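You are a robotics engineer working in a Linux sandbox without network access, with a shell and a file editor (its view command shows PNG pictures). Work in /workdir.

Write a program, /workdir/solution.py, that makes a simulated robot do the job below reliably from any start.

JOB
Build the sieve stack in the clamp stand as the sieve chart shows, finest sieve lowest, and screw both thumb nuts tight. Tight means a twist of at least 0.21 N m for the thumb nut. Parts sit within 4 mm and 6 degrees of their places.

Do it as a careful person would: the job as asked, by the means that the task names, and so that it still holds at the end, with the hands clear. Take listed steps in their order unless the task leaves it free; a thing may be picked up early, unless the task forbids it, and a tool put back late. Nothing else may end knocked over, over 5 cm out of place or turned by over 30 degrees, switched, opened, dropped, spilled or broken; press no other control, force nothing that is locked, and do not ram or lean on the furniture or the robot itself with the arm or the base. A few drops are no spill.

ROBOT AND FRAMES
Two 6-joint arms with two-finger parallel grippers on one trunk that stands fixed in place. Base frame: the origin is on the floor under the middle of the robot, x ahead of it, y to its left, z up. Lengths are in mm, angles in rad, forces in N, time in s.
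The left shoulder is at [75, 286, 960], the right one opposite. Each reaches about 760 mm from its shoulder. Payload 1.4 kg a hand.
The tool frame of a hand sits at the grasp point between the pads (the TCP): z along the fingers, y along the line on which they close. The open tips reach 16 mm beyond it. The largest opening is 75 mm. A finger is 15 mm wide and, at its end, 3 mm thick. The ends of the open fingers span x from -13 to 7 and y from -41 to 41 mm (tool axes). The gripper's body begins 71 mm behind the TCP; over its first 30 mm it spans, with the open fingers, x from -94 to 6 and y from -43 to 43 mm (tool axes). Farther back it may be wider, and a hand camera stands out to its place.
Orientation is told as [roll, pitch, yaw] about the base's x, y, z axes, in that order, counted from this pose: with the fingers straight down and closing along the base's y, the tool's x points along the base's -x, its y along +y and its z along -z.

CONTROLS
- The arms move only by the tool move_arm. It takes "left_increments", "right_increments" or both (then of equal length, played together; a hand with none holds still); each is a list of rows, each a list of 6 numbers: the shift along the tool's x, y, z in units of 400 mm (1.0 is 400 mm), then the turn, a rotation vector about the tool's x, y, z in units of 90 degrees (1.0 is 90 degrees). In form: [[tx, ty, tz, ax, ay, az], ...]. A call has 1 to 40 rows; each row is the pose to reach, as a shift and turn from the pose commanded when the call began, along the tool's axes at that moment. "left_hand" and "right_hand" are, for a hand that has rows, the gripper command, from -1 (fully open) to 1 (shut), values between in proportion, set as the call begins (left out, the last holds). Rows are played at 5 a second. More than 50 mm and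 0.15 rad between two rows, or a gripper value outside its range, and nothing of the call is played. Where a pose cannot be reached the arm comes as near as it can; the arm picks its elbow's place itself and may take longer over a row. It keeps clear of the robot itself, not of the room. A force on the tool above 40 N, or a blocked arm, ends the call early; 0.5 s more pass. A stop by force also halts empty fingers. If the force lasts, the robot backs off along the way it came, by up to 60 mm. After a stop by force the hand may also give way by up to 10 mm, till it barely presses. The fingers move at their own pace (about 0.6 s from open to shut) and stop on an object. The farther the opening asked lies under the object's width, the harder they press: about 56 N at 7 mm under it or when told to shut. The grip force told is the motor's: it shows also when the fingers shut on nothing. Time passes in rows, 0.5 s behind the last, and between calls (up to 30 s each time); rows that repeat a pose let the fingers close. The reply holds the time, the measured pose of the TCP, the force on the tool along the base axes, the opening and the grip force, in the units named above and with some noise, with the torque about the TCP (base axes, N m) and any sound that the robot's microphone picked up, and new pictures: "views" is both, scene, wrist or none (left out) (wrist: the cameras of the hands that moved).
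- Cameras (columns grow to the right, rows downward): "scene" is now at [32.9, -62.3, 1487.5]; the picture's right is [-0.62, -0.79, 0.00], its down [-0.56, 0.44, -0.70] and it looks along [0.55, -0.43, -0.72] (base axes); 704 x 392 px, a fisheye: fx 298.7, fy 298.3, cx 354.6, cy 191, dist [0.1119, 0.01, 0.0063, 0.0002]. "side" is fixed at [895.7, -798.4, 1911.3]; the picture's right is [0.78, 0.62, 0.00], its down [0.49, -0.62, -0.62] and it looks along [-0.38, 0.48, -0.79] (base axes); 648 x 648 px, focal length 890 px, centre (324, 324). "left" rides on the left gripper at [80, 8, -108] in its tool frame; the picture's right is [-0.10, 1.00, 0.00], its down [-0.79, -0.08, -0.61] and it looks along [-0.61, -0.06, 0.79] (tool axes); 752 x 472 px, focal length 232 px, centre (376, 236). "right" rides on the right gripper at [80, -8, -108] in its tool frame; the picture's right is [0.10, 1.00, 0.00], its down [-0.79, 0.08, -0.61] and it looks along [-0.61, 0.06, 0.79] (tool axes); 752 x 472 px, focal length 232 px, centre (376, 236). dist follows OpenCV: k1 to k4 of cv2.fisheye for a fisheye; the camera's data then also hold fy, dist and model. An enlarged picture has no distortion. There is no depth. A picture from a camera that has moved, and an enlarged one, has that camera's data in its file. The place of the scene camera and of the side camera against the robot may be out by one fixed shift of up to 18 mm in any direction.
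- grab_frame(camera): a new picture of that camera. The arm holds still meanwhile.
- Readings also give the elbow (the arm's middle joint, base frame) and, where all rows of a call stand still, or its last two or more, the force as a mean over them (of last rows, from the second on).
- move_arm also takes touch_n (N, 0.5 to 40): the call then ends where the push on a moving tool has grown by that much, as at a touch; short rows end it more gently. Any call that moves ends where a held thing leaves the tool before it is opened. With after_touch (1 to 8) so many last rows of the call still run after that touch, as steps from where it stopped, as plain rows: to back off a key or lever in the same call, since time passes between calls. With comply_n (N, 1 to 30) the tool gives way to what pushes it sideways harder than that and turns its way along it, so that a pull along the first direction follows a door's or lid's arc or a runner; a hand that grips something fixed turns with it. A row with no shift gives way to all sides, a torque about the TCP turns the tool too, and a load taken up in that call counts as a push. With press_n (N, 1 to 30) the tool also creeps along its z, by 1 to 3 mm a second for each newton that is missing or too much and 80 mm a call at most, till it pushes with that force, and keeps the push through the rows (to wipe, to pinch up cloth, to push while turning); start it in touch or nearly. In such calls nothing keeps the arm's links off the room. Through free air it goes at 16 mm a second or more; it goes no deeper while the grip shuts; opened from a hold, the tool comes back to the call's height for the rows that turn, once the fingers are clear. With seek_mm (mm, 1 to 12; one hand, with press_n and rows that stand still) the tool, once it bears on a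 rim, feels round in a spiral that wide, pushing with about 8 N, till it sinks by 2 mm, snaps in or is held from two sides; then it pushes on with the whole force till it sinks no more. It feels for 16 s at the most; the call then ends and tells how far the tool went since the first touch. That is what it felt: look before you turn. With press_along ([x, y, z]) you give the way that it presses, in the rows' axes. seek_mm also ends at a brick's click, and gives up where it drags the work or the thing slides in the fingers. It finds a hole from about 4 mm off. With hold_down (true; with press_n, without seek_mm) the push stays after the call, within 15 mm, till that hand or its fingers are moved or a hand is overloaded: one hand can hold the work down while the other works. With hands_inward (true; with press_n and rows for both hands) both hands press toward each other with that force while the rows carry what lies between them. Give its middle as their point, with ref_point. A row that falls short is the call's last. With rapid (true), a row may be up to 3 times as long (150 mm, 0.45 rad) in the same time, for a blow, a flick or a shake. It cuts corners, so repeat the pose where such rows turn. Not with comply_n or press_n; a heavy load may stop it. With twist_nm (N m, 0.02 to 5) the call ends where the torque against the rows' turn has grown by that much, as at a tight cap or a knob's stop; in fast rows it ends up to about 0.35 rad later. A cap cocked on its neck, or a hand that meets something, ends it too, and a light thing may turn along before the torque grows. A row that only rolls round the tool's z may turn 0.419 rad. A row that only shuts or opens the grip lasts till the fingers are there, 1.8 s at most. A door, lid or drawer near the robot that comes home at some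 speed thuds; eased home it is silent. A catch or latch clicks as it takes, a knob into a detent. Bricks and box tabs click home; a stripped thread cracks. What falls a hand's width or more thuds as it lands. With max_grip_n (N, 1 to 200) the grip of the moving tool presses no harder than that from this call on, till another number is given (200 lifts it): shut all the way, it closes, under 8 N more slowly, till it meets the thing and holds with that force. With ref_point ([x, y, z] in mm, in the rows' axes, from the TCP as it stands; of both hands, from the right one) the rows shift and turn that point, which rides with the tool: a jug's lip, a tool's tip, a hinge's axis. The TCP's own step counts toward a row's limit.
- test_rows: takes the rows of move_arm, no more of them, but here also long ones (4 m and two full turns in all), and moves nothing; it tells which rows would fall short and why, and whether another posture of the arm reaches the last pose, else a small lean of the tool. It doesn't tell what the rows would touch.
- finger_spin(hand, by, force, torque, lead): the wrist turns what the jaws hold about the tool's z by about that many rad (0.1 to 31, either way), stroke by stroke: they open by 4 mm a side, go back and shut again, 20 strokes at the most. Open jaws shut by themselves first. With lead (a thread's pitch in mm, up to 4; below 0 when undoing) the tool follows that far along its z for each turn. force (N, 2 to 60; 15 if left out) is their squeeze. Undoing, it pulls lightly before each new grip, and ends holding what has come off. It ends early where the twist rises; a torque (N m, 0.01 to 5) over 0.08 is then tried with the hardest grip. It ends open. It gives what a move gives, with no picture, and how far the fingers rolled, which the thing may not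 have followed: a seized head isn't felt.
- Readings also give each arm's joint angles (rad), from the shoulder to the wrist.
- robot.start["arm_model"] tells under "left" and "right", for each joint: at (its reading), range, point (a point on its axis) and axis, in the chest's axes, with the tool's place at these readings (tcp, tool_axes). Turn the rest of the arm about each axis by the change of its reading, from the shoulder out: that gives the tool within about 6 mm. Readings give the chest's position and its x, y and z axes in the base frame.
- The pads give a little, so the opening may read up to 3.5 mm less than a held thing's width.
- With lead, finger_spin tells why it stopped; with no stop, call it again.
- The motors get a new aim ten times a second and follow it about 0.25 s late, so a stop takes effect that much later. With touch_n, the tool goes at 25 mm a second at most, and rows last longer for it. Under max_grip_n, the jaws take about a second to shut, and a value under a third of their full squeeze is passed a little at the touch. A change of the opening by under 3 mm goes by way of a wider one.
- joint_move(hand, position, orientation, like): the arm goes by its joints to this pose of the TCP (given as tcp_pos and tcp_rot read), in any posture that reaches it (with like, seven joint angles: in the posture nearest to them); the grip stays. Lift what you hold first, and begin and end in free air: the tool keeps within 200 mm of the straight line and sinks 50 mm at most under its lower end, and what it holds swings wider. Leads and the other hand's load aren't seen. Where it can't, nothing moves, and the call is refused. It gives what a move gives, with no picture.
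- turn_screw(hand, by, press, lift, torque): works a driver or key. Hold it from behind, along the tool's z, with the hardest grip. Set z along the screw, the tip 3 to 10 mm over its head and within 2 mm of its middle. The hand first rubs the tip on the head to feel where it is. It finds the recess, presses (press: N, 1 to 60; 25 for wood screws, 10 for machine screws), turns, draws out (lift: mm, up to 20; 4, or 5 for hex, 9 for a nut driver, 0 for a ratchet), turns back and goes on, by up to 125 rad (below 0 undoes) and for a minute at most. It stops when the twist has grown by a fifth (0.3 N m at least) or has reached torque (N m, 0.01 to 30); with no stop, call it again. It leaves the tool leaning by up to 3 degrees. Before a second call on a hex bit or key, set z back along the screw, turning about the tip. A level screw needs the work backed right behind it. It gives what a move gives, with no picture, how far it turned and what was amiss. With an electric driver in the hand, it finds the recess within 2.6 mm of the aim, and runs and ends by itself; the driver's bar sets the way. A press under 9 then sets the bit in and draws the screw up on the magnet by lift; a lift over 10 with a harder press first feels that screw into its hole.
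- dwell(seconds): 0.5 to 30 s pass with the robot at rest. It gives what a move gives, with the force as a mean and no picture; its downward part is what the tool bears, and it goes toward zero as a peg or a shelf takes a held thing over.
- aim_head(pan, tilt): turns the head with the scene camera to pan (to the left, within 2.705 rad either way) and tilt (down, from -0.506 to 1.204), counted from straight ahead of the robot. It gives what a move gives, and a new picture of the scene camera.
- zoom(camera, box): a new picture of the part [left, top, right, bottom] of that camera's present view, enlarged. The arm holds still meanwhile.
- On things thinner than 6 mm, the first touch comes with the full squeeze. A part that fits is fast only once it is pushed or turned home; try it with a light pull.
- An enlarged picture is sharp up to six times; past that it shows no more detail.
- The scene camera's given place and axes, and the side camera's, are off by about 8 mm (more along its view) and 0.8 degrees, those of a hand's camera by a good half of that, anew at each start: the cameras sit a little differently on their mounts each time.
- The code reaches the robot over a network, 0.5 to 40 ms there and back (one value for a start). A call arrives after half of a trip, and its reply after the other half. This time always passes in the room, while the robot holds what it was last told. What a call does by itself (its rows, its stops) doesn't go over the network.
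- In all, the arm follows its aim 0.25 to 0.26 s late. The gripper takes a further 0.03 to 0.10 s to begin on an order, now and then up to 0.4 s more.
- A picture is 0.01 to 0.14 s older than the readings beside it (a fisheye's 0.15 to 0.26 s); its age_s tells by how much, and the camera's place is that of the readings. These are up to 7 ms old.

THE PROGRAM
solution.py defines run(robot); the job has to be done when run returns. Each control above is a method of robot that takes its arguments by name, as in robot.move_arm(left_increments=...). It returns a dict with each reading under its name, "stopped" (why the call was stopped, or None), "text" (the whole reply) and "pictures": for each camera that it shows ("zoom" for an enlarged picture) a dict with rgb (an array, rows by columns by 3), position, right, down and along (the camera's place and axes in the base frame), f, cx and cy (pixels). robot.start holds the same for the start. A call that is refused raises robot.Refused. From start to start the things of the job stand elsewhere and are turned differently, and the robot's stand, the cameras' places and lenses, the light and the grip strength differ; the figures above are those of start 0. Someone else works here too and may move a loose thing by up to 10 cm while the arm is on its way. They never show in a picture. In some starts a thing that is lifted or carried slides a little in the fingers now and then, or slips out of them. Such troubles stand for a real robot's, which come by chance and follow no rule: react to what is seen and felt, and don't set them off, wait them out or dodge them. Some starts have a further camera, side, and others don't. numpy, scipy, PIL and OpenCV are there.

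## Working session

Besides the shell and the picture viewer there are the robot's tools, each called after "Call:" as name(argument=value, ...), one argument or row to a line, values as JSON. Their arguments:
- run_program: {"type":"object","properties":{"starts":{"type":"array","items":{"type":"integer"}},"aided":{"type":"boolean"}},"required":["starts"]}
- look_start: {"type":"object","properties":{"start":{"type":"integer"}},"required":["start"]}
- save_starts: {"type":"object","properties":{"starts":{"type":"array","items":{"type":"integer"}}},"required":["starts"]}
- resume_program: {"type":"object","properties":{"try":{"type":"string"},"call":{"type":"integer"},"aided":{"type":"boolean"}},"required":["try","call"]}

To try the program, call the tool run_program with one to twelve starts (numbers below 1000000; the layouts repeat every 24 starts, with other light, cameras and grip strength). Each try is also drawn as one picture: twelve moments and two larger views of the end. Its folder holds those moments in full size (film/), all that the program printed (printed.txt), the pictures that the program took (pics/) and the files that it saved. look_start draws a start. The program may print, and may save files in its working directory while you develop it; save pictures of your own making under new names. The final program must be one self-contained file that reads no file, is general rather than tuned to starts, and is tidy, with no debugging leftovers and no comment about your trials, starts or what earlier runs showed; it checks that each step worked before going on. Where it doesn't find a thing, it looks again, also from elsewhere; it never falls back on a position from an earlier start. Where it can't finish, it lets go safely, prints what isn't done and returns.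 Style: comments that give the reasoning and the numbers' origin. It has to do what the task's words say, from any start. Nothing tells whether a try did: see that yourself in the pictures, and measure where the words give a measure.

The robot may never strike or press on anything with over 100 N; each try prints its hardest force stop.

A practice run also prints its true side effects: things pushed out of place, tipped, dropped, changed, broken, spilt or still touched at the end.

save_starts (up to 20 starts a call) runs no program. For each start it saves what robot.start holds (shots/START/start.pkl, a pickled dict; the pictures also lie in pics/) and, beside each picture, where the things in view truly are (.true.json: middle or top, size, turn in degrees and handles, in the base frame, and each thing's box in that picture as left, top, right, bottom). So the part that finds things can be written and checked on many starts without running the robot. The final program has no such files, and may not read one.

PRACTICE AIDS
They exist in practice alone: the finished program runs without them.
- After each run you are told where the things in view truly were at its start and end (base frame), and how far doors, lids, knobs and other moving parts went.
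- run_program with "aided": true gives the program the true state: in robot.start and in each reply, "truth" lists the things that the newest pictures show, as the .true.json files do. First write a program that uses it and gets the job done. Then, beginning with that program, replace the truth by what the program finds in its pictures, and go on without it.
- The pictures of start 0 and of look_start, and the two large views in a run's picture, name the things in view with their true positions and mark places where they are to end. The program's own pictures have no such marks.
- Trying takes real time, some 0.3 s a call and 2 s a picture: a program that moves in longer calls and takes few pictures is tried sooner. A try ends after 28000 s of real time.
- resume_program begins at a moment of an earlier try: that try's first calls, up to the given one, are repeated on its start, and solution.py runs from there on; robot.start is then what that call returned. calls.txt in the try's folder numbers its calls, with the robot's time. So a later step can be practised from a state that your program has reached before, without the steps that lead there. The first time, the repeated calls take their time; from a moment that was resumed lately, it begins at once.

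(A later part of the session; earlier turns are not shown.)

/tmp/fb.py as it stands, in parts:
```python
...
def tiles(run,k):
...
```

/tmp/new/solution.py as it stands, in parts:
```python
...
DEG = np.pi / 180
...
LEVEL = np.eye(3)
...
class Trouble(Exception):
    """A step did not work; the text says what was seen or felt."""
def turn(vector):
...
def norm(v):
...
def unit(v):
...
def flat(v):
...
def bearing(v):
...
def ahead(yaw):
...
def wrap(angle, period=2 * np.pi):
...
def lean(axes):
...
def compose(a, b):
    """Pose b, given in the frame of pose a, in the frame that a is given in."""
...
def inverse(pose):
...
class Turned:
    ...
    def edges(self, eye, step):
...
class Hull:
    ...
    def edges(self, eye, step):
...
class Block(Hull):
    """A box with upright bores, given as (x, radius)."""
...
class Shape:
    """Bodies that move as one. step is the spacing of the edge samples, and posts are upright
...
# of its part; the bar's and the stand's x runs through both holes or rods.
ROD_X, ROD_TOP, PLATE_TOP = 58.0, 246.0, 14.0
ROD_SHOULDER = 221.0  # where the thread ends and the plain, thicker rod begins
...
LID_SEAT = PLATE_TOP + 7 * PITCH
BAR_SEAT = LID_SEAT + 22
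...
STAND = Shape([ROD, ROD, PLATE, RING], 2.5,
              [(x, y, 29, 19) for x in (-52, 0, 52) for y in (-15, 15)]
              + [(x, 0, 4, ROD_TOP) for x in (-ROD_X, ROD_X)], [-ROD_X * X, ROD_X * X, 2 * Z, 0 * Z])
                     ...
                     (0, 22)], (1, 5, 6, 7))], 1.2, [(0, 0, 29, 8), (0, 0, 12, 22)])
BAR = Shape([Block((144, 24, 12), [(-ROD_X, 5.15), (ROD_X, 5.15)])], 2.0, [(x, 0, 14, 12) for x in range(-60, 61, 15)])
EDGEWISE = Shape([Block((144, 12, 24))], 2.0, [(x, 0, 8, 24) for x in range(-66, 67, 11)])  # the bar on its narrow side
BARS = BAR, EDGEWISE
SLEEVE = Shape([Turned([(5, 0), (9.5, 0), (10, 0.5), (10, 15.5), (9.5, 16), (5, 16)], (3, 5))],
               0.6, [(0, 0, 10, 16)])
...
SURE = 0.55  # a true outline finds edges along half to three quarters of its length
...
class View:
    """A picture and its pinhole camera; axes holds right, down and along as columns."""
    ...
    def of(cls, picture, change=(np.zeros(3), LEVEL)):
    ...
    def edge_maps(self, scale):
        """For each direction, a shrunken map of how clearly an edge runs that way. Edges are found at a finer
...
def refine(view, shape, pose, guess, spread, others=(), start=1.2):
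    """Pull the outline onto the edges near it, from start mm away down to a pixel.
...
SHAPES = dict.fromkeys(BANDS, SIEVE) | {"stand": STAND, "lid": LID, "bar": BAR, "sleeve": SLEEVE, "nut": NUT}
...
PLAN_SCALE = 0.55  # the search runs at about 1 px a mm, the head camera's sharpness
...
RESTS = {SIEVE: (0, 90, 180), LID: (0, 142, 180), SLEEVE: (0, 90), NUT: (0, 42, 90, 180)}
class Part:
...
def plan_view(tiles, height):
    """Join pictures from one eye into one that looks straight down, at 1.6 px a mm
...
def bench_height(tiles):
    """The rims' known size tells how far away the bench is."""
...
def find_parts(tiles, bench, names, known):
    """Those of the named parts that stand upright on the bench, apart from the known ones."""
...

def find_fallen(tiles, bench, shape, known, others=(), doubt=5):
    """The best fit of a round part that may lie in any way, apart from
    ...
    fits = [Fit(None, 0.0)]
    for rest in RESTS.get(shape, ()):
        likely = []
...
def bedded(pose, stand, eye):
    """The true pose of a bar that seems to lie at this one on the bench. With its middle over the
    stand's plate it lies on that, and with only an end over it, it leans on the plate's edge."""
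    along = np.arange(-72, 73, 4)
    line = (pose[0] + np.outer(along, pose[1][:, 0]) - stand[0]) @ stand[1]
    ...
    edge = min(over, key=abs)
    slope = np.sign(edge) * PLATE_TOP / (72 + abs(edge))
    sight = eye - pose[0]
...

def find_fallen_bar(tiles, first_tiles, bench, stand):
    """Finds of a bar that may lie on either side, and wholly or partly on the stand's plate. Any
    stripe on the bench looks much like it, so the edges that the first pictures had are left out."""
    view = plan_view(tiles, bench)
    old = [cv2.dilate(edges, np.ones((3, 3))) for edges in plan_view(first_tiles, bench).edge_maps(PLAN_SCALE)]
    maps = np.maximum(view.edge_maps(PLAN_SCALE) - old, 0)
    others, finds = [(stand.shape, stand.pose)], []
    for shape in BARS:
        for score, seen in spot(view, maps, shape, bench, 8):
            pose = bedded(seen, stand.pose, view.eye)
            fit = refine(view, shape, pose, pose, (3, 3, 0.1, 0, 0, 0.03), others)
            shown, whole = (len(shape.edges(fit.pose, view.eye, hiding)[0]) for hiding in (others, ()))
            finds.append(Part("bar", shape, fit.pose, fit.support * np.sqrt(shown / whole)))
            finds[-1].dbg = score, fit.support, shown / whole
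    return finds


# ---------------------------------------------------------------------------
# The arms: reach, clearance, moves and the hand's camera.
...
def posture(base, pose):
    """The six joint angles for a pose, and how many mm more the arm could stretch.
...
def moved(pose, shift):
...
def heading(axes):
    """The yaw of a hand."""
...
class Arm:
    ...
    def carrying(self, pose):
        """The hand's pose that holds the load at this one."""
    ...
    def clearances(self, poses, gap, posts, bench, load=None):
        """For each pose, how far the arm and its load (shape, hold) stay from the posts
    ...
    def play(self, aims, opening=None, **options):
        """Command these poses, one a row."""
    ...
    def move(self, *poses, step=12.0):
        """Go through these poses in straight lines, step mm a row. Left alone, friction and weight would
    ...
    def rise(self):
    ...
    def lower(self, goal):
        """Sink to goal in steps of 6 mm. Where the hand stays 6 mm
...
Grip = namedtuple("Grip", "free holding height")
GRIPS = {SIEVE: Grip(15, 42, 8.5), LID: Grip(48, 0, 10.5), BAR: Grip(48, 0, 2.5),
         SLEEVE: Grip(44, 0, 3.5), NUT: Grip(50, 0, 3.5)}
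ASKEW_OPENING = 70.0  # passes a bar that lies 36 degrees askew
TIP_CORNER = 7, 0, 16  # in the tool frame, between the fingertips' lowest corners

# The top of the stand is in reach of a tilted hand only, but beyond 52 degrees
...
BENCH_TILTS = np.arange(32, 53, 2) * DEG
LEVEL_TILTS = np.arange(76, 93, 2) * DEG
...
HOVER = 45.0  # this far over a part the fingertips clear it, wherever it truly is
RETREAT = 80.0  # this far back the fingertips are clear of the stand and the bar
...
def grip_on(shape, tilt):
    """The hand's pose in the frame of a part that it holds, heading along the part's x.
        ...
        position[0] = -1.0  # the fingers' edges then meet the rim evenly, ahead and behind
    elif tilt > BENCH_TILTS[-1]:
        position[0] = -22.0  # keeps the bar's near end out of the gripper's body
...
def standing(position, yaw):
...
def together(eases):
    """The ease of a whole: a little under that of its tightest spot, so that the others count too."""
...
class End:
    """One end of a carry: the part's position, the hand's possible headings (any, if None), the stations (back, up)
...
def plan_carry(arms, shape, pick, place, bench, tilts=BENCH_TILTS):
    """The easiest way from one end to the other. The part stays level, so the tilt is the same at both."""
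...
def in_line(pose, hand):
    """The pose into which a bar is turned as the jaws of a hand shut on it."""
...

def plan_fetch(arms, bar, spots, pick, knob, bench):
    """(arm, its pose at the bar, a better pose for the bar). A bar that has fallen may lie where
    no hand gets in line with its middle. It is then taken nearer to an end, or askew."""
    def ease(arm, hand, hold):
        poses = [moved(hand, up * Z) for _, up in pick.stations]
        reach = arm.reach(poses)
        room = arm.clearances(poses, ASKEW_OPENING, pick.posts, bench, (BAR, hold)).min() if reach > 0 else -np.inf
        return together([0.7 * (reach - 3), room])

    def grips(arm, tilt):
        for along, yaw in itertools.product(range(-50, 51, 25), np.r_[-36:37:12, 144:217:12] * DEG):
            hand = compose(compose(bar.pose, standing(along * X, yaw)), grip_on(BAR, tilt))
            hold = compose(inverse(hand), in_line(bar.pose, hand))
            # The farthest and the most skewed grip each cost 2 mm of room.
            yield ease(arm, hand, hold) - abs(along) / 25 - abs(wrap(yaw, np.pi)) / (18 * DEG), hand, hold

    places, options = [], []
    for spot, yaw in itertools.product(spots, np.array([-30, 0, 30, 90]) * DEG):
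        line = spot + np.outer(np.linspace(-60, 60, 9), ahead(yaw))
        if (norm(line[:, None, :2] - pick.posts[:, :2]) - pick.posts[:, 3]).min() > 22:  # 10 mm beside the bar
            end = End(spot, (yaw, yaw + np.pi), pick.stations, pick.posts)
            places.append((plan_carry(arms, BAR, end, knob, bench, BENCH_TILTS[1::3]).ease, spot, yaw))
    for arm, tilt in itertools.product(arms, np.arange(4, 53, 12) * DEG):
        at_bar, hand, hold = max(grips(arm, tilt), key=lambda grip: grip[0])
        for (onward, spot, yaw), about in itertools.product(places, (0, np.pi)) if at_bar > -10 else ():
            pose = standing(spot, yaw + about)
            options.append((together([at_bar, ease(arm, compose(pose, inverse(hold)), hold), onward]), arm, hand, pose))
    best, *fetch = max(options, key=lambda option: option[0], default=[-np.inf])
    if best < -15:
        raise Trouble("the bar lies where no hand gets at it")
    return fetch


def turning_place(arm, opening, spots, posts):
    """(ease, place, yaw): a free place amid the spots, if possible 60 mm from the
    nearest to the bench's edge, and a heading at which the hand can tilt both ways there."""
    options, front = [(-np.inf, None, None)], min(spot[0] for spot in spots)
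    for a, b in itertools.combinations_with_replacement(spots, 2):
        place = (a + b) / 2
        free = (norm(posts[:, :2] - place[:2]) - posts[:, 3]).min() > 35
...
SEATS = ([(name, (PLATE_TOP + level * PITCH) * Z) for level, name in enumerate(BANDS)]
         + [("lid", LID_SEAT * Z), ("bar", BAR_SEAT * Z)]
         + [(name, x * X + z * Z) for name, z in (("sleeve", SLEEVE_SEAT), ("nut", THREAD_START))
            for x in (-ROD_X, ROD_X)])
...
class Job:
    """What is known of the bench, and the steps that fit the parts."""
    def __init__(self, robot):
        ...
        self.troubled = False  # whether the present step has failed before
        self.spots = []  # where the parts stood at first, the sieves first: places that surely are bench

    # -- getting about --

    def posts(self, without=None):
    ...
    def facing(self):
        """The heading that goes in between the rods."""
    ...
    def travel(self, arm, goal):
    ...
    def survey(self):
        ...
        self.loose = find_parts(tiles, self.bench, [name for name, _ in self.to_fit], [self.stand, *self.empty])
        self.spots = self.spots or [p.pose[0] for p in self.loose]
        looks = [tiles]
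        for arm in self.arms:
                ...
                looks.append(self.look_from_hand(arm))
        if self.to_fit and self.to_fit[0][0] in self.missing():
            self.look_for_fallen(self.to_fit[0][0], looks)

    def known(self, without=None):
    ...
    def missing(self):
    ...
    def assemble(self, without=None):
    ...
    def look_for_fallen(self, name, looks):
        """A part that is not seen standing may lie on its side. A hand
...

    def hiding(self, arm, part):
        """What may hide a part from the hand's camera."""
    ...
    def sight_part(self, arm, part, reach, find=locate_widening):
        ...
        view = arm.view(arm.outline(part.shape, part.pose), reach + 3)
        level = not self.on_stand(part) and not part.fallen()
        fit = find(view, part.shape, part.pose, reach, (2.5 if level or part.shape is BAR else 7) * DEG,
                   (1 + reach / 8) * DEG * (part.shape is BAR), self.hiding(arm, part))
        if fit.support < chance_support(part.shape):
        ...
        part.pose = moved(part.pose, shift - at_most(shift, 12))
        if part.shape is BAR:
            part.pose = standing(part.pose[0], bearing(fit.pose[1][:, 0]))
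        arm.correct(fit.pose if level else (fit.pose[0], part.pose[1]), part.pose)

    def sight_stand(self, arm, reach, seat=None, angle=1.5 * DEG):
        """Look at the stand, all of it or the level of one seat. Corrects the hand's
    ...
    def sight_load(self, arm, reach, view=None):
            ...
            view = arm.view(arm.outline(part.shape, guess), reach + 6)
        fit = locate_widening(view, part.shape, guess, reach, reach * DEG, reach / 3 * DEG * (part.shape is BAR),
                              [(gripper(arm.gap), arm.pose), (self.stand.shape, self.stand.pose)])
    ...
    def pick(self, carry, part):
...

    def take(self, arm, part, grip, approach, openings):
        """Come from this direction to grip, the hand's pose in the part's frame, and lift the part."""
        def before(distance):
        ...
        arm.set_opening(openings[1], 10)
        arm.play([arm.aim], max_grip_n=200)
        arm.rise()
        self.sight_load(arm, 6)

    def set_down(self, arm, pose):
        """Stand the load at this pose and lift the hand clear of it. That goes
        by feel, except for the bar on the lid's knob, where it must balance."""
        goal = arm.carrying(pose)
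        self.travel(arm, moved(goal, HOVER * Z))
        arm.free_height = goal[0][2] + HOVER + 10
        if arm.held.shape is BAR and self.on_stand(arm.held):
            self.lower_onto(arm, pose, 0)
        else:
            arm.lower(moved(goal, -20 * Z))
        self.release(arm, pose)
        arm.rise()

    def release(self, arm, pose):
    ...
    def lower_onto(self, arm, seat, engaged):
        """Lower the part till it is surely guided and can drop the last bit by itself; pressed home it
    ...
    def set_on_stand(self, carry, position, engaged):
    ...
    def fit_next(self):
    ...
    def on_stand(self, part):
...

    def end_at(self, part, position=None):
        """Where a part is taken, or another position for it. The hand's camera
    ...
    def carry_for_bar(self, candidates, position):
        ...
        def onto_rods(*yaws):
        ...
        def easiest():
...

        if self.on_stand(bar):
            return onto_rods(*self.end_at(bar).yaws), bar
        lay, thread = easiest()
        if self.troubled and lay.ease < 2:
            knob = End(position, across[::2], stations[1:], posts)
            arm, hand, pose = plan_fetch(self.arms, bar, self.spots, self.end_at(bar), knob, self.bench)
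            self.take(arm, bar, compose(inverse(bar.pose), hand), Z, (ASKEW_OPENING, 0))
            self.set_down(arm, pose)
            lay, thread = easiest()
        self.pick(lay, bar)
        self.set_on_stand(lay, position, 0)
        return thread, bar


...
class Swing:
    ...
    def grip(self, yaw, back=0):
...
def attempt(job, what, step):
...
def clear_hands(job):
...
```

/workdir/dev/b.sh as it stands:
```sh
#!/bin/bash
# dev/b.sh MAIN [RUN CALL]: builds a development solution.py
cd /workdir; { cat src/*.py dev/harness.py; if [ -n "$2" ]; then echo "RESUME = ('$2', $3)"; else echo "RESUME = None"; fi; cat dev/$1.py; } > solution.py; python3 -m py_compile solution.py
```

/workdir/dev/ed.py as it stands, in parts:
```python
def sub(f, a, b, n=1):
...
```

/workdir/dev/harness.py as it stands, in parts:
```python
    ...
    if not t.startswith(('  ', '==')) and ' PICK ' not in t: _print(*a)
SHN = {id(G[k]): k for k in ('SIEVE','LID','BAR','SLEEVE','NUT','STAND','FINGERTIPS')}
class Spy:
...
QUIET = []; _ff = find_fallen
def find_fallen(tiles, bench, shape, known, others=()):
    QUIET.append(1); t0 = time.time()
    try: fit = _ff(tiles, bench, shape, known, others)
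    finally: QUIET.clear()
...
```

View /tmp/s.png

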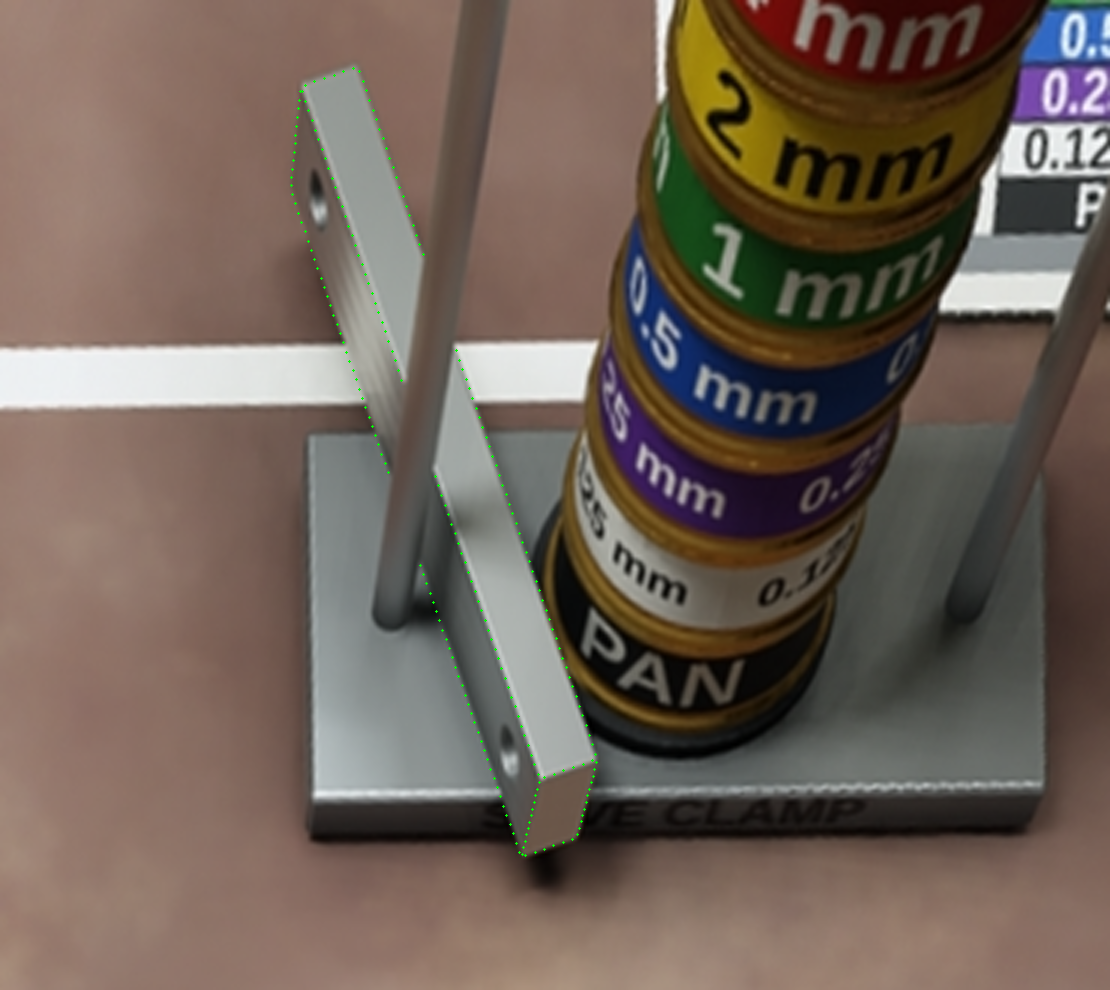

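```bash
cd /workdir && export OMP_NUM_THREADS=1 OPENBLAS_NUM_THREADS=1; python3 - <<'E'
import sys; sys.path.insert(0,'dev')
from ed import *
cut('d_survey','def find_fallen_bar',None,'''def find_fallen_bar(tiles, first_tiles, bench, stand):
    """The likeliest find of a bar that may lie on either side, and wholly or partly on the stand's plate.
    Any stripe on the bench looks much like it, so the edges that the first pictures had are left out."""
    view = plan_view(tiles, bench)
    old = [cv2.dilate(edges, np.ones((3, 3))) for edges in plan_view(first_tiles, bench).edge_maps(PLAN_SCALE)]
    maps = np.maximum(view.edge_maps(PLAN_SCALE) - old, 0)
    others, finds = [(stand.shape, stand.pose)], []
    for shape in BARS:
        for _, seen in spot(view, maps, shape, bench, 20):
            pose = bedded(seen, stand.pose, view.eye)
            fit = refine(view, shape, pose, pose, (3, 3, 0.1, 0, 0, 0.03), others)
            # The less of the outline the stand leaves in view, the more easily chance supports it.
            shown, whole = (len(shape.edges(fit.pose, view.eye, hiding)[0]) for hiding in (others, ()))
            finds.append(Part("bar", shape, fit.pose, fit.support * np.sqrt(shown / whole)))
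    return max(finds, key=lambda bar: bar.support)


''')
sub('f_plan','''BAR: Grip(48, 0, 2.5),
         SLEEVE''','''BAR: Grip(48, 0, 2.5), EDGEWISE: Grip(30, 0, 11),
         SLEEVE''')
sub('f_plan','''ASKEW_OPENING = 70.0  # passes a bar that lies 36 degrees askew
''','''ASKEW_OPENING = 70.0  # passes a bar that lies 36 degrees askew
TOPPLING = 42 * DEG  # a bar on its narrow side falls flat once it leans by over 27 degrees
''')
cut('f_plan','def plan_fetch','def turning_place','''def plan_fetch(arms, bar, spots, pick, knob, bench):
    """(arm, its opening and pose at the bar, a better pose for the bar). A bar that has fallen may lie
    where no hand gets in line with its middle. It is then taken nearer to an end, or askew."""
    def ease(arm, opening, hand, hold):
        poses, load = [moved(hand, up * Z) for _, up in pick.stations], hold and (bar.shape, hold)
        reach = arm.reach(poses)
        room = arm.clearances(poses, opening, pick.posts, bench, load).min() if reach > 0 else -np.inf
        return together([0.7 * (reach - 3), room])

    def grips(arm, tilt):
        for along, yaw in itertools.product(range(-60, 61, 20), np.r_[-36:37:12, 144:217:12] * DEG):
            askew = abs(wrap(yaw, np.pi))
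            opening = np.interp(askew, (0, 36 * DEG), (GRIPS[bar.shape].free, ASKEW_OPENING))
            hand = compose(compose(bar.pose, standing(along * X, yaw)), grip_on(bar.shape, tilt))
            hold = compose(inverse(hand), in_line(bar.pose, hand))
            # Only a bar that is swivelled needs room itself. The farthest and the most skewed grip each cost 2 mm.
            at_bar = ease(arm, opening, hand, hold if askew > DEG else None)
            yield at_bar - abs(along) / 30 - askew / (18 * DEG), opening, hand, hold

    places, options = [], []
    for spot, yaw in itertools.product(spots, np.array([-30, 0, 30, 90]) * DEG):
        line = spot + np.outer(np.linspace(-60, 60, 9), ahead(yaw))
        if (norm(line[:, None, :2] - pick.posts[:, :2]) - pick.posts[:, 3]).min() > 32:  # room to fall flat
            end = End(spot, (yaw, yaw + np.pi), pick.stations, pick.posts)
            onward = plan_carry(arms, BAR, end, knob, bench, BENCH_TILTS[1::3]).ease
            places += [(onward, (spot, turn(Z * (yaw + about)) @ turn(X * roll))) for about in (0, np.pi)
                       for roll in ((-TOPPLING, TOPPLING) if bar.shape is EDGEWISE else (0,))]
    for arm, tilt in itertools.product(arms, np.arange(4, 53, 12) * DEG):
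        at_bar, opening, hand, hold = max(grips(arm, tilt), key=lambda grip: grip[0])
        for onward, pose in places if at_bar > -10 else ():
            at_place = ease(arm, opening, compose(pose, inverse(hold)), hold)
            options.append((together([at_bar, at_place, onward]), arm, opening, hand, pose))
    best, *fetch = max(options, key=lambda option: option[0], default=[-np.inf])
    if best < -15:
        raise Trouble("the bar lies where no hand gets at it")
    return fetch


''')
sub('g_job','''places that surely are bench
''','''places that surely are bench
        self.first_tiles = None  # the head's pictures from that time
''')
sub('g_job','''        self.spots = self.spots or [p.pose[0] for p in self.loose]
''','''        if not self.spots:
            self.spots, self.first_tiles = [p.pose[0] for p in self.loose], tiles
''')
sub('g_job','''        if self.to_fit and self.to_fit[0][0] in self.missing():
            self.look_for_fallen(self.to_fit[0][0], looks)
''','''        due = self.to_fit and self.to_fit[0][0]
        if due == "bar":
            self.look_for_fallen_bar(tiles)
        elif due in self.missing():
            self.look_for_fallen(due, looks)
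''')
sub('g_job','''    def hiding(self, arm, part):''','''    def look_for_fallen_bar(self, tiles):
        """Unless the bar is on the stack, a clearly better find replaces the one that lies flat on the bench."""
        fallen = find_fallen_bar(tiles, self.first_tiles, self.bench, self.stand)
        bars = [p for p in self.loose if p.name == "bar"]
        if fallen.support > SURE and not any(self.on_stack(p.pose) or p.support > fallen.support - 0.05 for p in bars):
            self.loose = [p for p in self.loose if p not in bars] + [fallen]

    def hiding(self, arm, part):''')
sub('g_job','''        level = not self.on_stand(part) and not part.fallen()
        fit = find(view, part.shape, part.pose, reach, (2.5 if level or part.shape is BAR else 7) * DEG,
                   (1 + reach / 8) * DEG * (part.shape is BAR), self.hiding(arm, part))''','''        level = not self.on_stand(part) and not part.fallen()
        fit = find(view, part.shape, part.pose, reach, (2.5 if level or part.shape in BARS else 7) * DEG,
                   (1 + reach / 8) * DEG * (part.shape in BARS), self.hiding(arm, part))''')
sub('g_job','''        if part.shape is BAR:
            part.pose = standing(part.pose[0], bearing(fit.pose[1][:, 0]))
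''','''        if part.shape in BARS:
            swivel = turn(Z * (bearing(fit.pose[1][:, 0]) - bearing(part.pose[1][:, 0])))
            part.pose = part.pose[0], swivel @ part.pose[1]
''')
sub('g_job','reach / 3 * DEG * (part.shape is BAR),','reach / 3 * DEG * (part.shape in BARS),')
sub('g_job','''    def take(self, arm, part, grip, approach, openings):
        """Come from this direction to grip, the hand's pose in the part's frame, and lift the part."""''','''    def take(self, arm, part, grip, approach, openings, draw=0):
        """Come from this direction to grip, the hand's pose in
        the part's frame, draw the part back by so much and lift it."""''')
sub('g_job','''        if part.shape is BAR:
            part.pose = in_line(part.pose, arm.pose)
        arm.held, arm.hold, arm.openings = part, compose(inverse(arm.pose), part.pose), openings
        arm.taken_at = part.pose, arm.offset, arm.skew
''','''        if part.shape in BARS:
            part.pose = in_line(part.pose, arm.pose)
        back = -draw * ahead(heading(arm.pose[1]))
        arm.held, arm.hold, arm.openings = part, compose(inverse(arm.pose), part.pose), openings
        arm.taken_at = moved(part.pose, back), arm.offset, arm.skew
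''')
sub('g_job','''        arm.play([arm.aim], max_grip_n=200)
''','''        arm.play([arm.aim], max_grip_n=200)
        if draw:
            arm.move(moved(arm.pose, 5 * Z), moved(arm.pose, 5 * Z + back), step=6)
''')
sub('g_job','''        if arm.held.shape is BAR and self.on_stand(arm.held):
            self.lower_onto(arm, pose, 0)
        else:
            arm.lower(moved(goal, -20 * Z))
        self.release(arm, pose)
        arm.rise()
''','''        if part.shape is BAR and self.on_stack(pose):
            self.lower_onto(arm, pose, 0)
        else:
            arm.lower(moved(goal, -20 * Z))
        self.release(arm, pose)
        if part.shape is EDGEWISE and part.fallen():
            # It leans on the lower finger, and falls flat, 16 mm farther on, as that is drawn away.
            aside = unit(flat(pose[1][:, 2]))
            arm.move(moved(arm.pose, 35 * aside + 8 * Z), step=6)
            part.shape, part.pose = BAR, standing(pose[0] + 16 * aside, bearing(pose[1][:, 0]))
        arm.rise()
''')
sub('g_job','''        goal = arm.carrying(pose)
        self.travel(arm, moved(goal, HOVER * Z))''','''        part, goal = arm.held, arm.carrying(pose)
        self.travel(arm, moved(goal, HOVER * Z))''')
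sub('g_job','''    def end_at(self, part''','''    def on_stack(self, pose):
        return pose[0][2] > self.bench + LID_SEAT

    def end_at(self, part''')
sub('g_job','''        if self.on_stand(bar):
            return onto_rods(*self.end_at(bar).yaws), bar
        lay, thread = easiest()
        if self.troubled and lay.ease < 2:
            knob = End(position, across[::2], stations[1:], posts)
            arm, hand, pose = plan_fetch(self.arms, bar, self.spots, self.end_at(bar), knob, self.bench)
            self.take(arm, bar, compose(inverse(bar.pose), hand), Z, (ASKEW_OPENING, 0))
            self.set_down(arm, pose)
            lay, thread = easiest()
        self.pick(lay, bar)
        self.set_on_stand(lay, position, 0)
        return thread, bar
''','''        if self.on_stack(bar.pose):
            return onto_rods(*self.end_at(bar).yaws), bar
        lay, thread = easiest()
        if self.troubled and (lay.ease < 2 or bar.shape is EDGEWISE or self.on_stand(bar)):
            self.fetch(bar, End(position, across[::2], stations[1:], posts))
            lay, thread = easiest()
        self.pick(lay, bar)
        self.set_on_stand(lay, position, 0)
        return thread, bar

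    def fetch(self, bar, knob):
        """Lay a bar that has fallen awkwardly flat on a free spot. Lifted beside the stack it could catch
        under a rim, so from the plate it is first drawn out till its far end is 45 mm short of the axis."""
        arm, opening, hand, pose = plan_fetch(self.arms, bar, self.spots, self.end_at(bar), knob, self.bench)
        beyond = (bar.pose[0] - self.stand.pose[0]) @ ahead(heading(hand[1])) + BAR_END
        draw = max(0, beyond + 45) if self.on_stand(bar) else 0
        self.take(arm, bar, compose(inverse(bar.pose), hand), Z, (opening, 0), draw)
        self.set_down(arm, pose)
''')
sub('b_shapes','''ROD_X, ROD_TOP, PLATE_TOP = 58.0, 246.0, 14.0''','''ROD_X, BAR_END, ROD_TOP, PLATE_TOP = 58.0, 72.0, 246.0, 14.0''')
sub('b_shapes','''BAR = Shape([Block((144, 24, 12), [(-ROD_X, 5.15), (ROD_X, 5.15)])], 2.0, [(x, 0, 14, 12) for x in range(-60, 61, 15)])
EDGEWISE = Shape([Block((144, 12, 24))], 2.0, [(x, 0, 8, 24) for x in range(-66, 67, 11)])  # the bar on its narrow side
BARS = BAR, EDGEWISE
''','''BAR = Shape([Block((2 * BAR_END, 24, 12), [(-ROD_X, 5.15), (ROD_X, 5.15)])], 2.0,
            [(x, 0, 14, 12) for x in range(-60, 61, 15)])
EDGEWISE = Shape([Block((2 * BAR_END, 12, 24))], 2.0, [(x, 0, 8, 24) for x in range(-66, 67, 11)])
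BARS = BAR, EDGEWISE  # lying flat, and on its narrow side
''')
sub('d_survey','along = np.arange(-72, 73, 4)','along = np.linspace(-BAR_END, BAR_END, 37)')
sub('d_survey','(72 + abs(edge))','(BAR_END + abs(edge))')
sub('d_survey','for rest in RESTS.get(shape, ()):','for rest in RESTS[shape]:')
sub('dev/harness.py',"'BAR','SLEEVE'","'BAR','EDGEWISE','SLEEVE'")
sub('dev/harness.py',"def find_fallen(tiles, bench, shape, known, others=()):","def find_fallen(tiles, bench, shape, known, others=(), doubt=5):")
sub('dev/harness.py',"_ff(tiles, bench, shape, known, others)","_ff(tiles, bench, shape, known, others, doubt)")
E
cat src/*.py > /tmp/new/solution.py; awk 'length>120' /tmp/new/solution.py
cat > /tmp/pf.py <<'E'
import sys; sys.path.insert(0,'/tmp')
from fb import *
import pickle
class R: start=pickle.load(open(sorted(glob.glob('/workdir/shots/*/start.pkl'))[0],'rb'))
job=Job(R); run='051_start254'; T0=tiles(run,1); T=tiles(run,2)
job.bench=bench_height(T0); st=find_parts(T,job.bench,['stand'],[])[0]
job.stand=Part('stand',STAND,standing(st.pose[0],bearing(st.pose[1][:,0])%np.pi))
job.spots=[p.pose[0] for p in find_parts(T0,job.bench,[n for n,_ in SEATS],[job.stand])]; job.first_tiles=T0
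job.fitted=[Part(n,SHAPES[n],(at,LEVEL)) for n,at in SEATS[:8]]; job.to_fit=list(SEATS[8:]); job.assemble()
job.loose=find_parts(T,job.bench,[n for n,_ in job.to_fit],[job.stand]); job.look_for_fallen_bar(T)
bar=job.loose[-1]; print([(p.name,p.pose[0].round()) for p in job.loose])
position=compose(job.stand.pose,(SEATS[8][1],LEVEL))[0]; across=job.facing()+np.arange(-40,41,10)*DEG
t0=time.time(); knob=End(position,across[::2],((0,10),(RETREAT,10)),job.posts(bar))
arm,op,hand,pose=plan_fetch(job.arms,bar,job.spots,job.end_at(bar),knob,job.bench)
print(arm.name,op,compose(inverse(bar.pose),(hand[0]+hand[1]@TIP_CORNER,LEVEL))[0].round(),hand[1][:,2].round(2),heading(hand[1])/DEG,pose[0].round(),pose[1].round(2),time.time()-t0)
print(arm.clearances([moved(hand,u*Z) for u in (0,28,55)],op,job.posts(bar),job.bench),arm.reach([hand]),arm.reach([moved(hand,-150*ahead(heading(hand[1])))]))
E
python3 /tmp/pf.py
```

```text
[('nut', array([ 416., -326.,  799.])), ('nut', array([348.,  -3., 799.])), ('sleeve', array([ 346., -365.,  799.])), ('sleeve', array([ 421., -209.,  799.])), ('bar', array([535., -94., 813.]))]
right 43.333333333333336 [-60.  -0.  11.] [ 0.78  0.1  -0.62] 7.075660811580617 [ 523. -499.  799.] [[ 1.    0.    0.  ]
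 [ 0.    0.74  0.67]
 [ 0.   -0.67  0.74]] 2.439387083053589
[-2.3501522 -2.3501522 -2.3501522] 119.93131768845227 39.804905779824765
```

```bash
cd /workdir && export OMP_NUM_THREADS=1 OPENBLAS_NUM_THREADS=1; cp /tmp/pf.py /tmp/pf2.py; cat >> /tmp/pf2.py <<'E'
for along in (-60,-66):
  for yaw in (0,-6,6,12):
    row=[]
    for tilt in (48,52,56,60,64):
        hand=compose(compose(bar.pose,standing(along*X,yaw*DEG)),grip_on(EDGEWISE,tilt*DEG))
        row.append([round(float(arm.clearances([hand],30,job.posts(bar),b)[0]),1) for b in (0,job.bench)])
    print(along,yaw,row,[round(float(a.reach([hand]))) for a in job.arms])
E
python3 /tmp/pf2.py | tail -8
```

```text
-60 0 [[-17.6, -17.6], [-9.1, -9.1], [5.5, 5.5], [5.5, 5.4], [5.5, -5.9]] [16, 68]
-60 -6 [[-13.5, -13.5], [-5.0, -5.0], [5.9, 5.9], [5.6, 5.4], [5.5, -5.9]] [35, 70]
-60 6 [[-21.4, -21.4], [-13.2, -13.2], [5.5, 5.5], [5.5, 5.4], [5.5, -5.9]] [-5, 67]
-60 12 [[-23.7, -23.7], [-17.0, -17.0], [3.6, 3.6], [4.8, 4.8], [4.7, -5.9]] [-27, 68]
-66 0 [[-11.6, -11.6], [-3.1, -3.1], [7.3, 7.3], [6.7, 5.4], [6.3, -5.9]] [16, 67]
-66 -6 [[-7.5, -7.5], [1.0, 1.0], [8.8, 8.8], [8.2, 5.4], [7.6, -5.9]] [35, 69]
-66 6 [[-15.5, -15.5], [-7.2, -7.2], [6.1, 6.1], [5.8, 5.4], [5.6, -5.9]] [-6, 66]
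-66 12 [[-18.7, -18.7], [-11.0, -11.0], [5.5, 5.5], [5.5, 5.4], [5.5, -5.9]] [-28, 67]
```

```bash
cd /workdir && export OMP_NUM_THREADS=1 OPENBLAS_NUM_THREADS=1; python3 - <<'E'
import sys; sys.path.insert(0,'dev')
from ed import *
sub('f_plan','''    for arm, tilt in itertools.product(arms, np.arange(4, 53, 12) * DEG):
        at_bar, opening''','''    # Beside the stack, the knuckles pass only at the greatest of these tilts.
    for arm, tilt in itertools.product(arms, np.arange(7, 58, 10) * DEG):
        at_bar, opening''')
E
cat src/*.py > /tmp/new/solution.py; python3 /tmp/pf.py
cat > dev/m11.py <<'E'
import glob, json
TRIES = 4
def rec_tiles(run, k):
    fs = sorted(glob.glob(f'/workdir/runs/{run}/pics/*.png'), key=lambda f: int(os.path.basename(f).split('_')[0]))
    i = [j for j, f in enumerate(fs) if 'scene' in f][k]; T = []
    for f in fs[i + 1:i + 9]:
        p = json.load(open(f[:-4] + '.json')); p['rgb'] = np.array(Image.open(f).convert('RGB')); T.append(View.of(p))
    return T
_pf = plan_fetch
def plan_fetch(arms, bar, *a):
    r = arm, op, hand, pose = _pf(arms, bar, *a)
    print(SPY.n, 'FETCH', SHN[id(bar.shape)], bar.pose[0], round(lean(bar.pose[1]) / DEG), arm.name, round(op), compose(inverse(bar.pose), (hand[0] + hand[1] @ TIP_CORNER, LEVEL))[0], hand[1][:, 2] * 10, 'to', pose[0], pose[1][:, 2] * 10, _tp(bar)); return r
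def main(job):
    job = Job(SPY); T0 = rec_tiles('051_start254', 1)
    job.bench = bench_height(T0); st = find_parts(T0, job.bench, ['stand'], [])[0]
    job.stand = Part('stand', STAND, standing(st.pose[0], bearing(st.pose[1][:, 0]) % np.pi))
    job.spots = [p.pose[0] for p in find_parts(T0, job.bench, [n for n, _ in SEATS], [job.stand])]; job.first_tiles = T0
    job.fitted = [Part(n, SHAPES[n], (at, LEVEL)) for n, at in SEATS[:8]]; job.to_fit = list(SEATS[8:]); job.assemble()
    job.last_left = Part('bar', BAR, standing(BAR_SEAT * Z, -90 * DEG)); first = [1]
    def step():
        if first: first.pop(); raise Trouble('dropped')
        job.fit_next()
    print(attempt(job, 'fit the bar', step), SPY.n)
    clear_hands(job)
E
dev/b.sh m11
```

```text
[('nut', array([ 416., -326.,  799.])), ('nut', array([348.,  -3., 799.])), ('sleeve', array([ 346., -365.,  799.])), ('sleeve', array([ 421., -209.,  799.])), ('bar', array([535., -94., 813.]))]
right 30.0 [-72.   0.  11.] [ 0.79  0.27 -0.54] 19.075660811579045 [ 523. -499.  799.] [[ 0.87  0.37  0.33]
 [-0.5   0.64  0.58]
 [ 0.   -0.67  0.74]] 2.5505330562591553
[5.48316701 8.52722906 8.52722906] 94.4587604729247 -20.501761587837564
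```

Call:
resume_program(
  try="051_start254",
  call=301,
  aided=true,
)

```text
start 254: the program ran to its end; ended at 459 s after 0 calls; force stops 0; side effects: none; picture: runs/052_start254/film.png
truly, at the start (base frame, mm): sieve pan middle [532.0, -2.0, 790.0], turned -95.0 degrees; test sieve middle [415.0, 4.0, 790.0], turned -1.0 degrees; test sieve middle [518.0, -492.0, 790.0], turned 66.0 degrees; test sieve middle [542.0, 82.0, 790.0], turned -90.0 degrees; test sieve middle [399.0, -82.0, 790.0], turned 178.0 degrees; test sieve middle [514.0, -274.0, 790.0], turned 7.0 degrees; test sieve middle [456.0, 92.0, 790.0], turned -80.0 degrees; sieve lid middle [417.0, -402.0, 786.0], turned -179.0 degrees; clamp bar middle [359.0, -236.0, 781.0], turned -92.0 degrees; spacer sleeve middle [344.0, -358.0, 783.0], turned 90.0 degrees; spacer sleeve middle [420.0, -204.0, 783.0], turned -84.0 degrees; thumb nut middle [350.0, 1.0, 782.0], turned 127.0 degrees; thumb nut middle [414.0, -320.0, 782.0], turned -49.0 degrees
truly, at the end (base frame, mm): sieve pan middle [515.0, -141.0, 804.0], turned -109.0 degrees; test sieve middle [514.0, -141.0, 828.0], turned -32.0 degrees; test sieve middle [514.0, -142.0, 852.0], turned 92.0 degrees; test sieve middle [514.0, -142.0, 876.0], turned -126.0 degrees; test sieve middle [514.0, -142.0, 900.0], turned 149.0 degrees; test sieve middle [514.0, -142.0, 924.0], turned 17.0 degrees; test sieve middle [514.0, -142.0, 948.0], turned -108.0 degrees; sieve lid middle [514.0, -142.0, 968.0], turned -142.0 degrees; clamp bar middle [535.0, -91.0, 801.0], turned -162.0 degrees; spacer sleeve middle [344.0, -358.0, 783.0], turned 90.0 degrees; spacer sleeve middle [420.0, -204.0, 783.0],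 turned -84.0 degrees; thumb nut middle [350.0, 1.0, 782.0], turned 127.0 degrees; thumb nut middle [414.0, -320.0, 782.0], turned -49.0 degrees
truly, parts that move: low spot switch turns from -18 (shut) to 18 (open) degrees: 18 at the start, 18 to 18 on the way, 18 at the end; high spot switch turns from -18 (shut) to 18 (open) degrees: 18 at the start, 18 to 18 on the way, 18 at the end; light bar switch turns from -18 (shut) to 18 (open) degrees: 18 at the start, 18 to 18 on the way, 18 at the end
Traceback (most recent call last):
  File "solution.py", line 2228, in run
    main(load(f'/workdir/runs/{RESUME[0]}/state{RESUME[1]:04d}.pkl') if RESUME else None)
    ~~~~^^^^^^^^^^^^^^^^^^^^^^^^^^^^^^^^^^^^^^^^^^^^^^^^^^^^^^^^^^^^^^^^^^^^^^^^^^^^^^^^^
  File "solution.py", line 2261, in main
    job = Job(SPY); T0 = rec_tiles('051_start254', 1)
  File "solution.py", line 1282, in __init__
    self.arms = left, right = Arm(robot, "left"), Arm(robot, "right")
                              ~~~^^^^^^^^^^^^^^^
  File "solution.py", line 852, in __init__
    self.camera = View.of(robot.start["pictures"][name], inverse(self.reading))
                          ~~~~~~~~~~~~~~~~~~~~~~~^^^^^^
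KeyError: 'left'

calls 0 t 0 wall 264 {}
```

```bash
cd /workdir && export OMP_NUM_THREADS=1 OPENBLAS_NUM_THREADS=1; python3 - <<'E'
import sys; sys.path.insert(0,'dev')
from ed import *
sub('f_plan','elif tilt > BENCH_TILTS[-1]:','elif tilt in LEVEL_TILTS:')
sub('dev/m11.py','''    job = Job(SPY); T0''','''    SPY.start = dict(SPY.start, pictures={n: SPY.grab_frame(camera=n)['pictures'][n] for n in ('left', 'right')})
    job = Job(SPY); T0''')
E
grep -n "grip_on(" src/*.py | cut -c1-150; cat src/*.py > /tmp/new/solution.py; cp /tmp/pf.py /tmp/pf2.py; cat >> /tmp/pf2.py <<'E'
for a in job.arms:
  for d in (0,60,100,120,150):
    p=moved(hand,5*Z-d*ahead(heading(hand[1]))); print(a.name,d,round(a.reach([p])),posture(a.base,p)[0].round(2),round(a.reach([moved(p,55*Z)])),a.clearances([p,moved(p,55*Z)],12,job.posts(bar),job.bench).round())
E
python3 /tmp/pf2.py
```

```text
src/f_plan.py:31:def grip_on(shape, tilt):
src/f_plan.py:72:            hand = compose(standing(self.position, yaw), grip_on(shape, tilt))
src/f_plan.py:117:            hand = compose(compose(bar.pose, standing(along * X, yaw)), grip_on(bar.shape, tilt))
src/g_job.py:195:        self.travel(way.arm, compose(standing(over.position, way.pick_yaw), grip_on(NUT, way.tilt)))
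src/g_job.py:294:        self.take(carry.arm, part, grip_on(part.shape, carry.tilt), approach, GRIPS[part.shape][:2])
[('nut', array([ 416., -326.,  799.])), ('nut', array([348.,  -3., 799.])), ('sleeve', array([ 346., -365.,  799.])), ('sleeve', array([ 421., -209.,  799.])), ('bar', array([535., -94., 813.]))]
right 30.0 [-60.  -0.  11.] [ 0.79  0.27 -0.54] 19.075660811579045 [ 523. -499.  799.] [[ 1.    0.    0.  ]
 [ 0.    0.74  0.67]
 [ 0.   -0.67  0.74]] 2.9507007598876953
[-0.54187083 -0.54187083 -0.54187083] 96.4501163322089 -9.743576173089853
left 0 8 [-0.99  1.2   0.67  0.9   0.95 -1.13] 0 [3. 7.]
left 60 9 [-1.1   1.19  0.68  1.06  0.98 -1.32] 0 [19. 55.]
left 100 6 [-1.17  1.23  0.6   1.21  0.99 -1.45] -3 [19. 64.]
left 120 3 [-1.21  1.27  0.52  1.31  0.99 -1.52] -5 [19. 49.]
left 150 -1 [-1.27  1.31  0.44  1.44  0.99 -1.62] -9 [ 9. 30.]
right 0 99 [ 0.45  0.36  2.34 -0.55 -0.1   0.07] 122 [3. 7.]
right 60 77 [ 0.48  0.19  2.59 -0.63 -0.12  0.08] 99 [19. 55.]
right 100 38 [ 0.5   0.06  2.75 -0.66 -0.14  0.09] 64 [19. 58.]
right 120 19 [ 0.52 -0.01  2.82 -0.66 -0.16  0.1 ] 48 [19. 45.]
right 150 -8 [ 0.55 -0.14  2.93 -0.63 -0.18  0.12] 26 [11. 30.]
```

```bash
cd /workdir && export OMP_NUM_THREADS=1 OPENBLAS_NUM_THREADS=1; python3 - <<'E'
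import sys; sys.path.insert(0,'dev')
from ed import *
sub('f_plan','range(-60, 61, 20), np.r_','np.linspace(-64, 64, 7), np.r_')
E
cat src/*.py > /tmp/new/solution.py; python3 /tmp/pf.py | tail -4; dev/b.sh m11
```

```text
right 30.0 [-64.   0.  11.] [ 0.79  0.27 -0.54] 19.075660811579045 [ 523. -499.  799.] [[ 1.    0.    0.  ]
 [ 0.    0.74  0.67]
 [ 0.   -0.67  0.74]] 2.5733327865600586
[2.13959431 2.13959431 2.13959431] 95.79467968311755 -13.253722569398164
```

Call:
resume_program(
  try="051_start254",
  call=301,
  aided=true,
)

```text
start 254: the program ran to its end; ended at 737 s after 151 calls; force stops 0; side effects: none; picture: runs/053_start254/film.png
truly, at the start (base frame, mm): sieve pan middle [532.0, -2.0, 790.0], turned -95.0 degrees; test sieve middle [415.0, 4.0, 790.0], turned -1.0 degrees; test sieve middle [518.0, -492.0, 790.0], turned 66.0 degrees; test sieve middle [542.0, 82.0, 790.0], turned -90.0 degrees; test sieve middle [399.0, -82.0, 790.0], turned 178.0 degrees; test sieve middle [514.0, -274.0, 790.0], turned 7.0 degrees; test sieve middle [456.0, 92.0, 790.0], turned -80.0 degrees; sieve lid middle [417.0, -402.0, 786.0], turned -179.0 degrees; clamp bar middle [359.0, -236.0, 781.0], turned -92.0 degrees; spacer sleeve middle [344.0, -358.0, 783.0], turned 90.0 degrees; spacer sleeve middle [420.0, -204.0, 783.0], turned -84.0 degrees; thumb nut middle [350.0, 1.0, 782.0], turned 127.0 degrees; thumb nut middle [414.0, -320.0, 782.0], turned -49.0 degrees
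truly, at the end (base frame, mm): sieve pan middle [516.0, -140.0, 804.0], turned -113.0 degrees; test sieve middle [517.0, -140.0, 828.0], turned -36.0 degrees; test sieve middle [517.0, -140.0, 852.0], turned 87.0 degrees; test sieve middle [517.0, -140.0, 876.0], turned -131.0 degrees; test sieve middle [517.0, -141.0, 900.0], turned 144.0 degrees; test sieve middle [517.0, -140.0, 924.0], turned 13.0 degrees; test sieve middle [517.0, -140.0, 948.0], turned -112.0 degrees; sieve lid middle [517.0, -140.0, 968.0], turned -147.0 degrees; clamp bar middle [635.0, -219.0, 809.0], turned -1.0 degrees; spacer sleeve middle [344.0, -358.0, 783.0], turned 90.0 degrees; spacer sleeve middle [420.0, -204.0, 783.0], turned -84.0 degrees; thumb nut middle [350.0, 1.0, 782.0], turned 127.0 degrees; thumb nut middle [414.0, -320.0, 782.0], turned -49.0 degrees
truly, parts that move: low spot switch turns from -18 (shut) to 18 (open) degrees: 18 at the start, 18 to 18 on the way, 18 at the end; high spot switch turns from -18 (shut) to 18 (open) degrees: 18 at the start, 18 to 18 on the way, 18 at the end
2 Could not fit the bar: dropped.
26 FETCH EDGEWISE [534.9 -93.6 812.7] 0 right 30 [-64.   0.  11.] [ 7.9  2.7 -5.4] to [ 523.3 -498.5  798.7] [0.  6.7 7.4] ([535.0, -91.0, 801.0], 90)
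106 Could not fit the bar: the bar is not where it was seen before.
127 Could not fit the bar: the bar lies where no hand gets at it.
148 Could not fit the bar: the bar lies where no hand gets at it.
False 148
calls 151 t 736.9 wall 335 {'grab_frame': (2, 1), 'move_arm': (82, 147), 'aim_head': (3, 4), 'zoom': (64, 72)}
```

```bash
cd /workdir && dev/lg.sh 053_start254 25 107; ls runs/053_start254/f*.jpg | sed 's/.*f0*//; s/.jpg//' | tr '\n' ' '; python3 dev/fs.py 053_start254 6 0.37 $(ls runs/053_start254/f0*.jpg | sed 's/.*f0*//; s/.jpg//' | awk '$1>26 && $1<107')
```

```text
 25 ASM r10 s0.68 d [-1.6 -0.1 -1.5] a [0. 0.2 -0.1] top [-1. -1.3]
 26 ASM r12 s0.66 d [-0.3 -0.1 -0.1] a [-0.1 0.4 -0.4] top [-1.7 -1.8]
 26 BAR r6 s0.41 d [1. -0.9 -2.6] a [-0.1 -2.3 0.5]
 26 BAR r6 s0.14 d [-0. -6.9 -3.7] a [0.3 -1.2 1.2]
 26 BAR r6 s0.08 d [0.9 0.2 -9. ] a [-0.1 2.5 -0.4]
 26 BAR r6 s0.00 d [0.1 3.3 -0.9] a [-0. -0.2 -0.2]
 26 BAR r6 s0.00 d [0.5 4.5 -2.4] a [-0.1 -0.2 -0.3]
 26 survey 5 of 5 bench 798.7 [514.8 -142.9 798.7]
26 FETCH EDGEWISE [534.9 -93.6 812.7] 0 right 30 [-64. 0. 11.] [7.9 2.7 -5.4] to [523.3 -498.5 798.7] [0. 6.7 7.4] ([535.0, -91.0,
 29 ASM r20 s0.65 d [1.6 3.8 -1.5] a [0.5 -0.1 -0.1] top [-1.7 -1.6]
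 30 EDGEWISE r8 s0.59 d [2.3 -1.2 -1.1] a [0.1 -0.1 -2.6]
 35 EDGEWISE r7 s0.68 d [-0.4 0.4 1.2] a [0. -0.1 -0.1]
 37 EDGEWISE r5 s0.67 d [-1.3 2.6 0. ] a [-0.2 0. 2. ]
 41 EDGEWISE r5 s0.72 d [0.5 0.2 0.5] a [0.5 0.2 -1.6]
 46 EDGEWISE r6 s0.81 d [1.8 -1.2 -1.7] a [-0.6 0.2 0.1]
 56 lowered [3. -3.8 22.9] cmd [0.7 1.5 1.5]
59 t=572 PICK bar [523.3 -482.5 798.7] right tilt 38 yaw 0/-30 ease 14
 62 BAR r25 s0.75 d [1.1 -8. -4.6] a [-0.2 1.9 7.4]
 66 BAR r7 s0.80 d [0.7 0.4 0. ] a [-0.6 -0.2 0.2]
 68 BAR r5 s0.67 d [1.1 1.6 0.7] a [-0.5 0.2 0.1]
 70 BAR r5 s0.66 d [-0.5 0.1 -0.1] a [-0.4 0.1 -0.1]
 74 BAR r6 s0.70 d [1. -0.4 0.8] a [0.5 -0.5 0.1]
 held gap 23.2 hold [7.4 -0. 17.7] offset [10.5 0.2 -27.2] skew [3.9 -0.8 -0.8]
 76 ASM r20 s0.68 d [0.7 -1.4 2.9] a [-1. 0.3 -1.5] top [-0.9 -0.6]
 76 BAR r5 s0.81 d [-0.4 0.3 0.1] a [0. 0.3 0.1]
 79 ASM r7 s0.69 d [-1.5 -1.3 -0.3] a [0. 0. -0.5] top [-0.2 -0.3]
 79 BAR r3 s0.77 d [-0.2 -0. 0.1] a [-0.2 0.1 0.1]
 79 miss [2.2 1. 13.3] lean 0.3 gap 23.2 true [3.5 0.3 13. ] tilt 0 yaw 148.0 stand [515.0, -140.0] -90.0 0
 82 ASM r7 s0.69 d [-0.5 1.3 0.2] a [-0.1 -0.2 -0. ] top [-0.2 -0.3]
 82 BAR r3 s0.78 d [0. 0. -0.] a [-0. 0. -0.]
 82 miss [0.8 -0.9 4.5] lean 0.1 gap 23.2 true [2.5 -0.7 5. ] tilt 1 yaw 148.0 stand [515.0, -140.0] -90.0 0
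 87 ASM r7 s0.70 d [-0.2 1.1 0.6] a [0.1 -0.1 0.1] top [-0.2 -0.3]
 87 BAR r3 s0.77 d [0.1 -0. -0. ] a [-0. -0. -0.]
 87 miss [1.3 0.2 4.5] lean 0.3 gap 23.2 true [2.5 0.3 5. ] tilt 1 yaw 148.0 stand [515.0, -140.0] -90.0 0
 92 ASM r7 s0.70 d [0.3 -1.1 0.5] a [0. -0. 0.] top [-0.1 -0.3]
 92 BAR r3 s0.76 d [0.2 -0. -0.1] a [0.1 -0.1 -0. ]
 92 miss [-0.1 0.9 3.3] lean 0.2 gap 23.2 true [0.5 1.3 3. ] tilt 1 yaw 148.0 stand [515.0, -140.0] -90.0 0
 93 lowered [0.5 0.6 0.4] cmd [0.7 3.3 4.7]
 94 ASM r7 s0.70 d [-0. -0.4 -0.2] a [-0.1 0. -0. ] top [-0.1 -0.2]
 94 BAR r3 s0.81 d [-0.4 0.1 0.2] a [0. 0.1 0. ]
 94 miss [0.3 1.1 0.8] lean 0.2 gap 23.2 true [1.5 1.3 1. ] tilt 1 yaw 148.0 stand [515.0, -140.0] -90.0 0
96 t=616 PICK bar [514.8 -142.9 1002.7] left tilt 82 yaw -30/-90 ease 12
 100 ASM r20 s0.70 d [3.5 4.5 13.8] a [0.4 -1.7 -1.3] top [-0.4 0.3]
 101 BAR r8 s0.69 d [3.1 1.5 -0.2] a [1. -0.5 -1.2]
 !! 105 None [('heard', 'thud')]
 106 BAR r7 s0.10 d [-3.5 5.4 -10.6] a [0. 0.8 -2.1]
 106 BAR r20 s0.32 d [14.6 10.3 -11.4] a [-2.2 -9.1 4.2]
106 Could not fit the bar: the bar is not where it was seen before.
15 17 18 19 21 24 25 26 29 30 35 37 41 46 62 66 68 70 74 76 79 82 87 92 94 100 101 106 120 121 122 125 126 127 141 142 143 146 147 148 
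```

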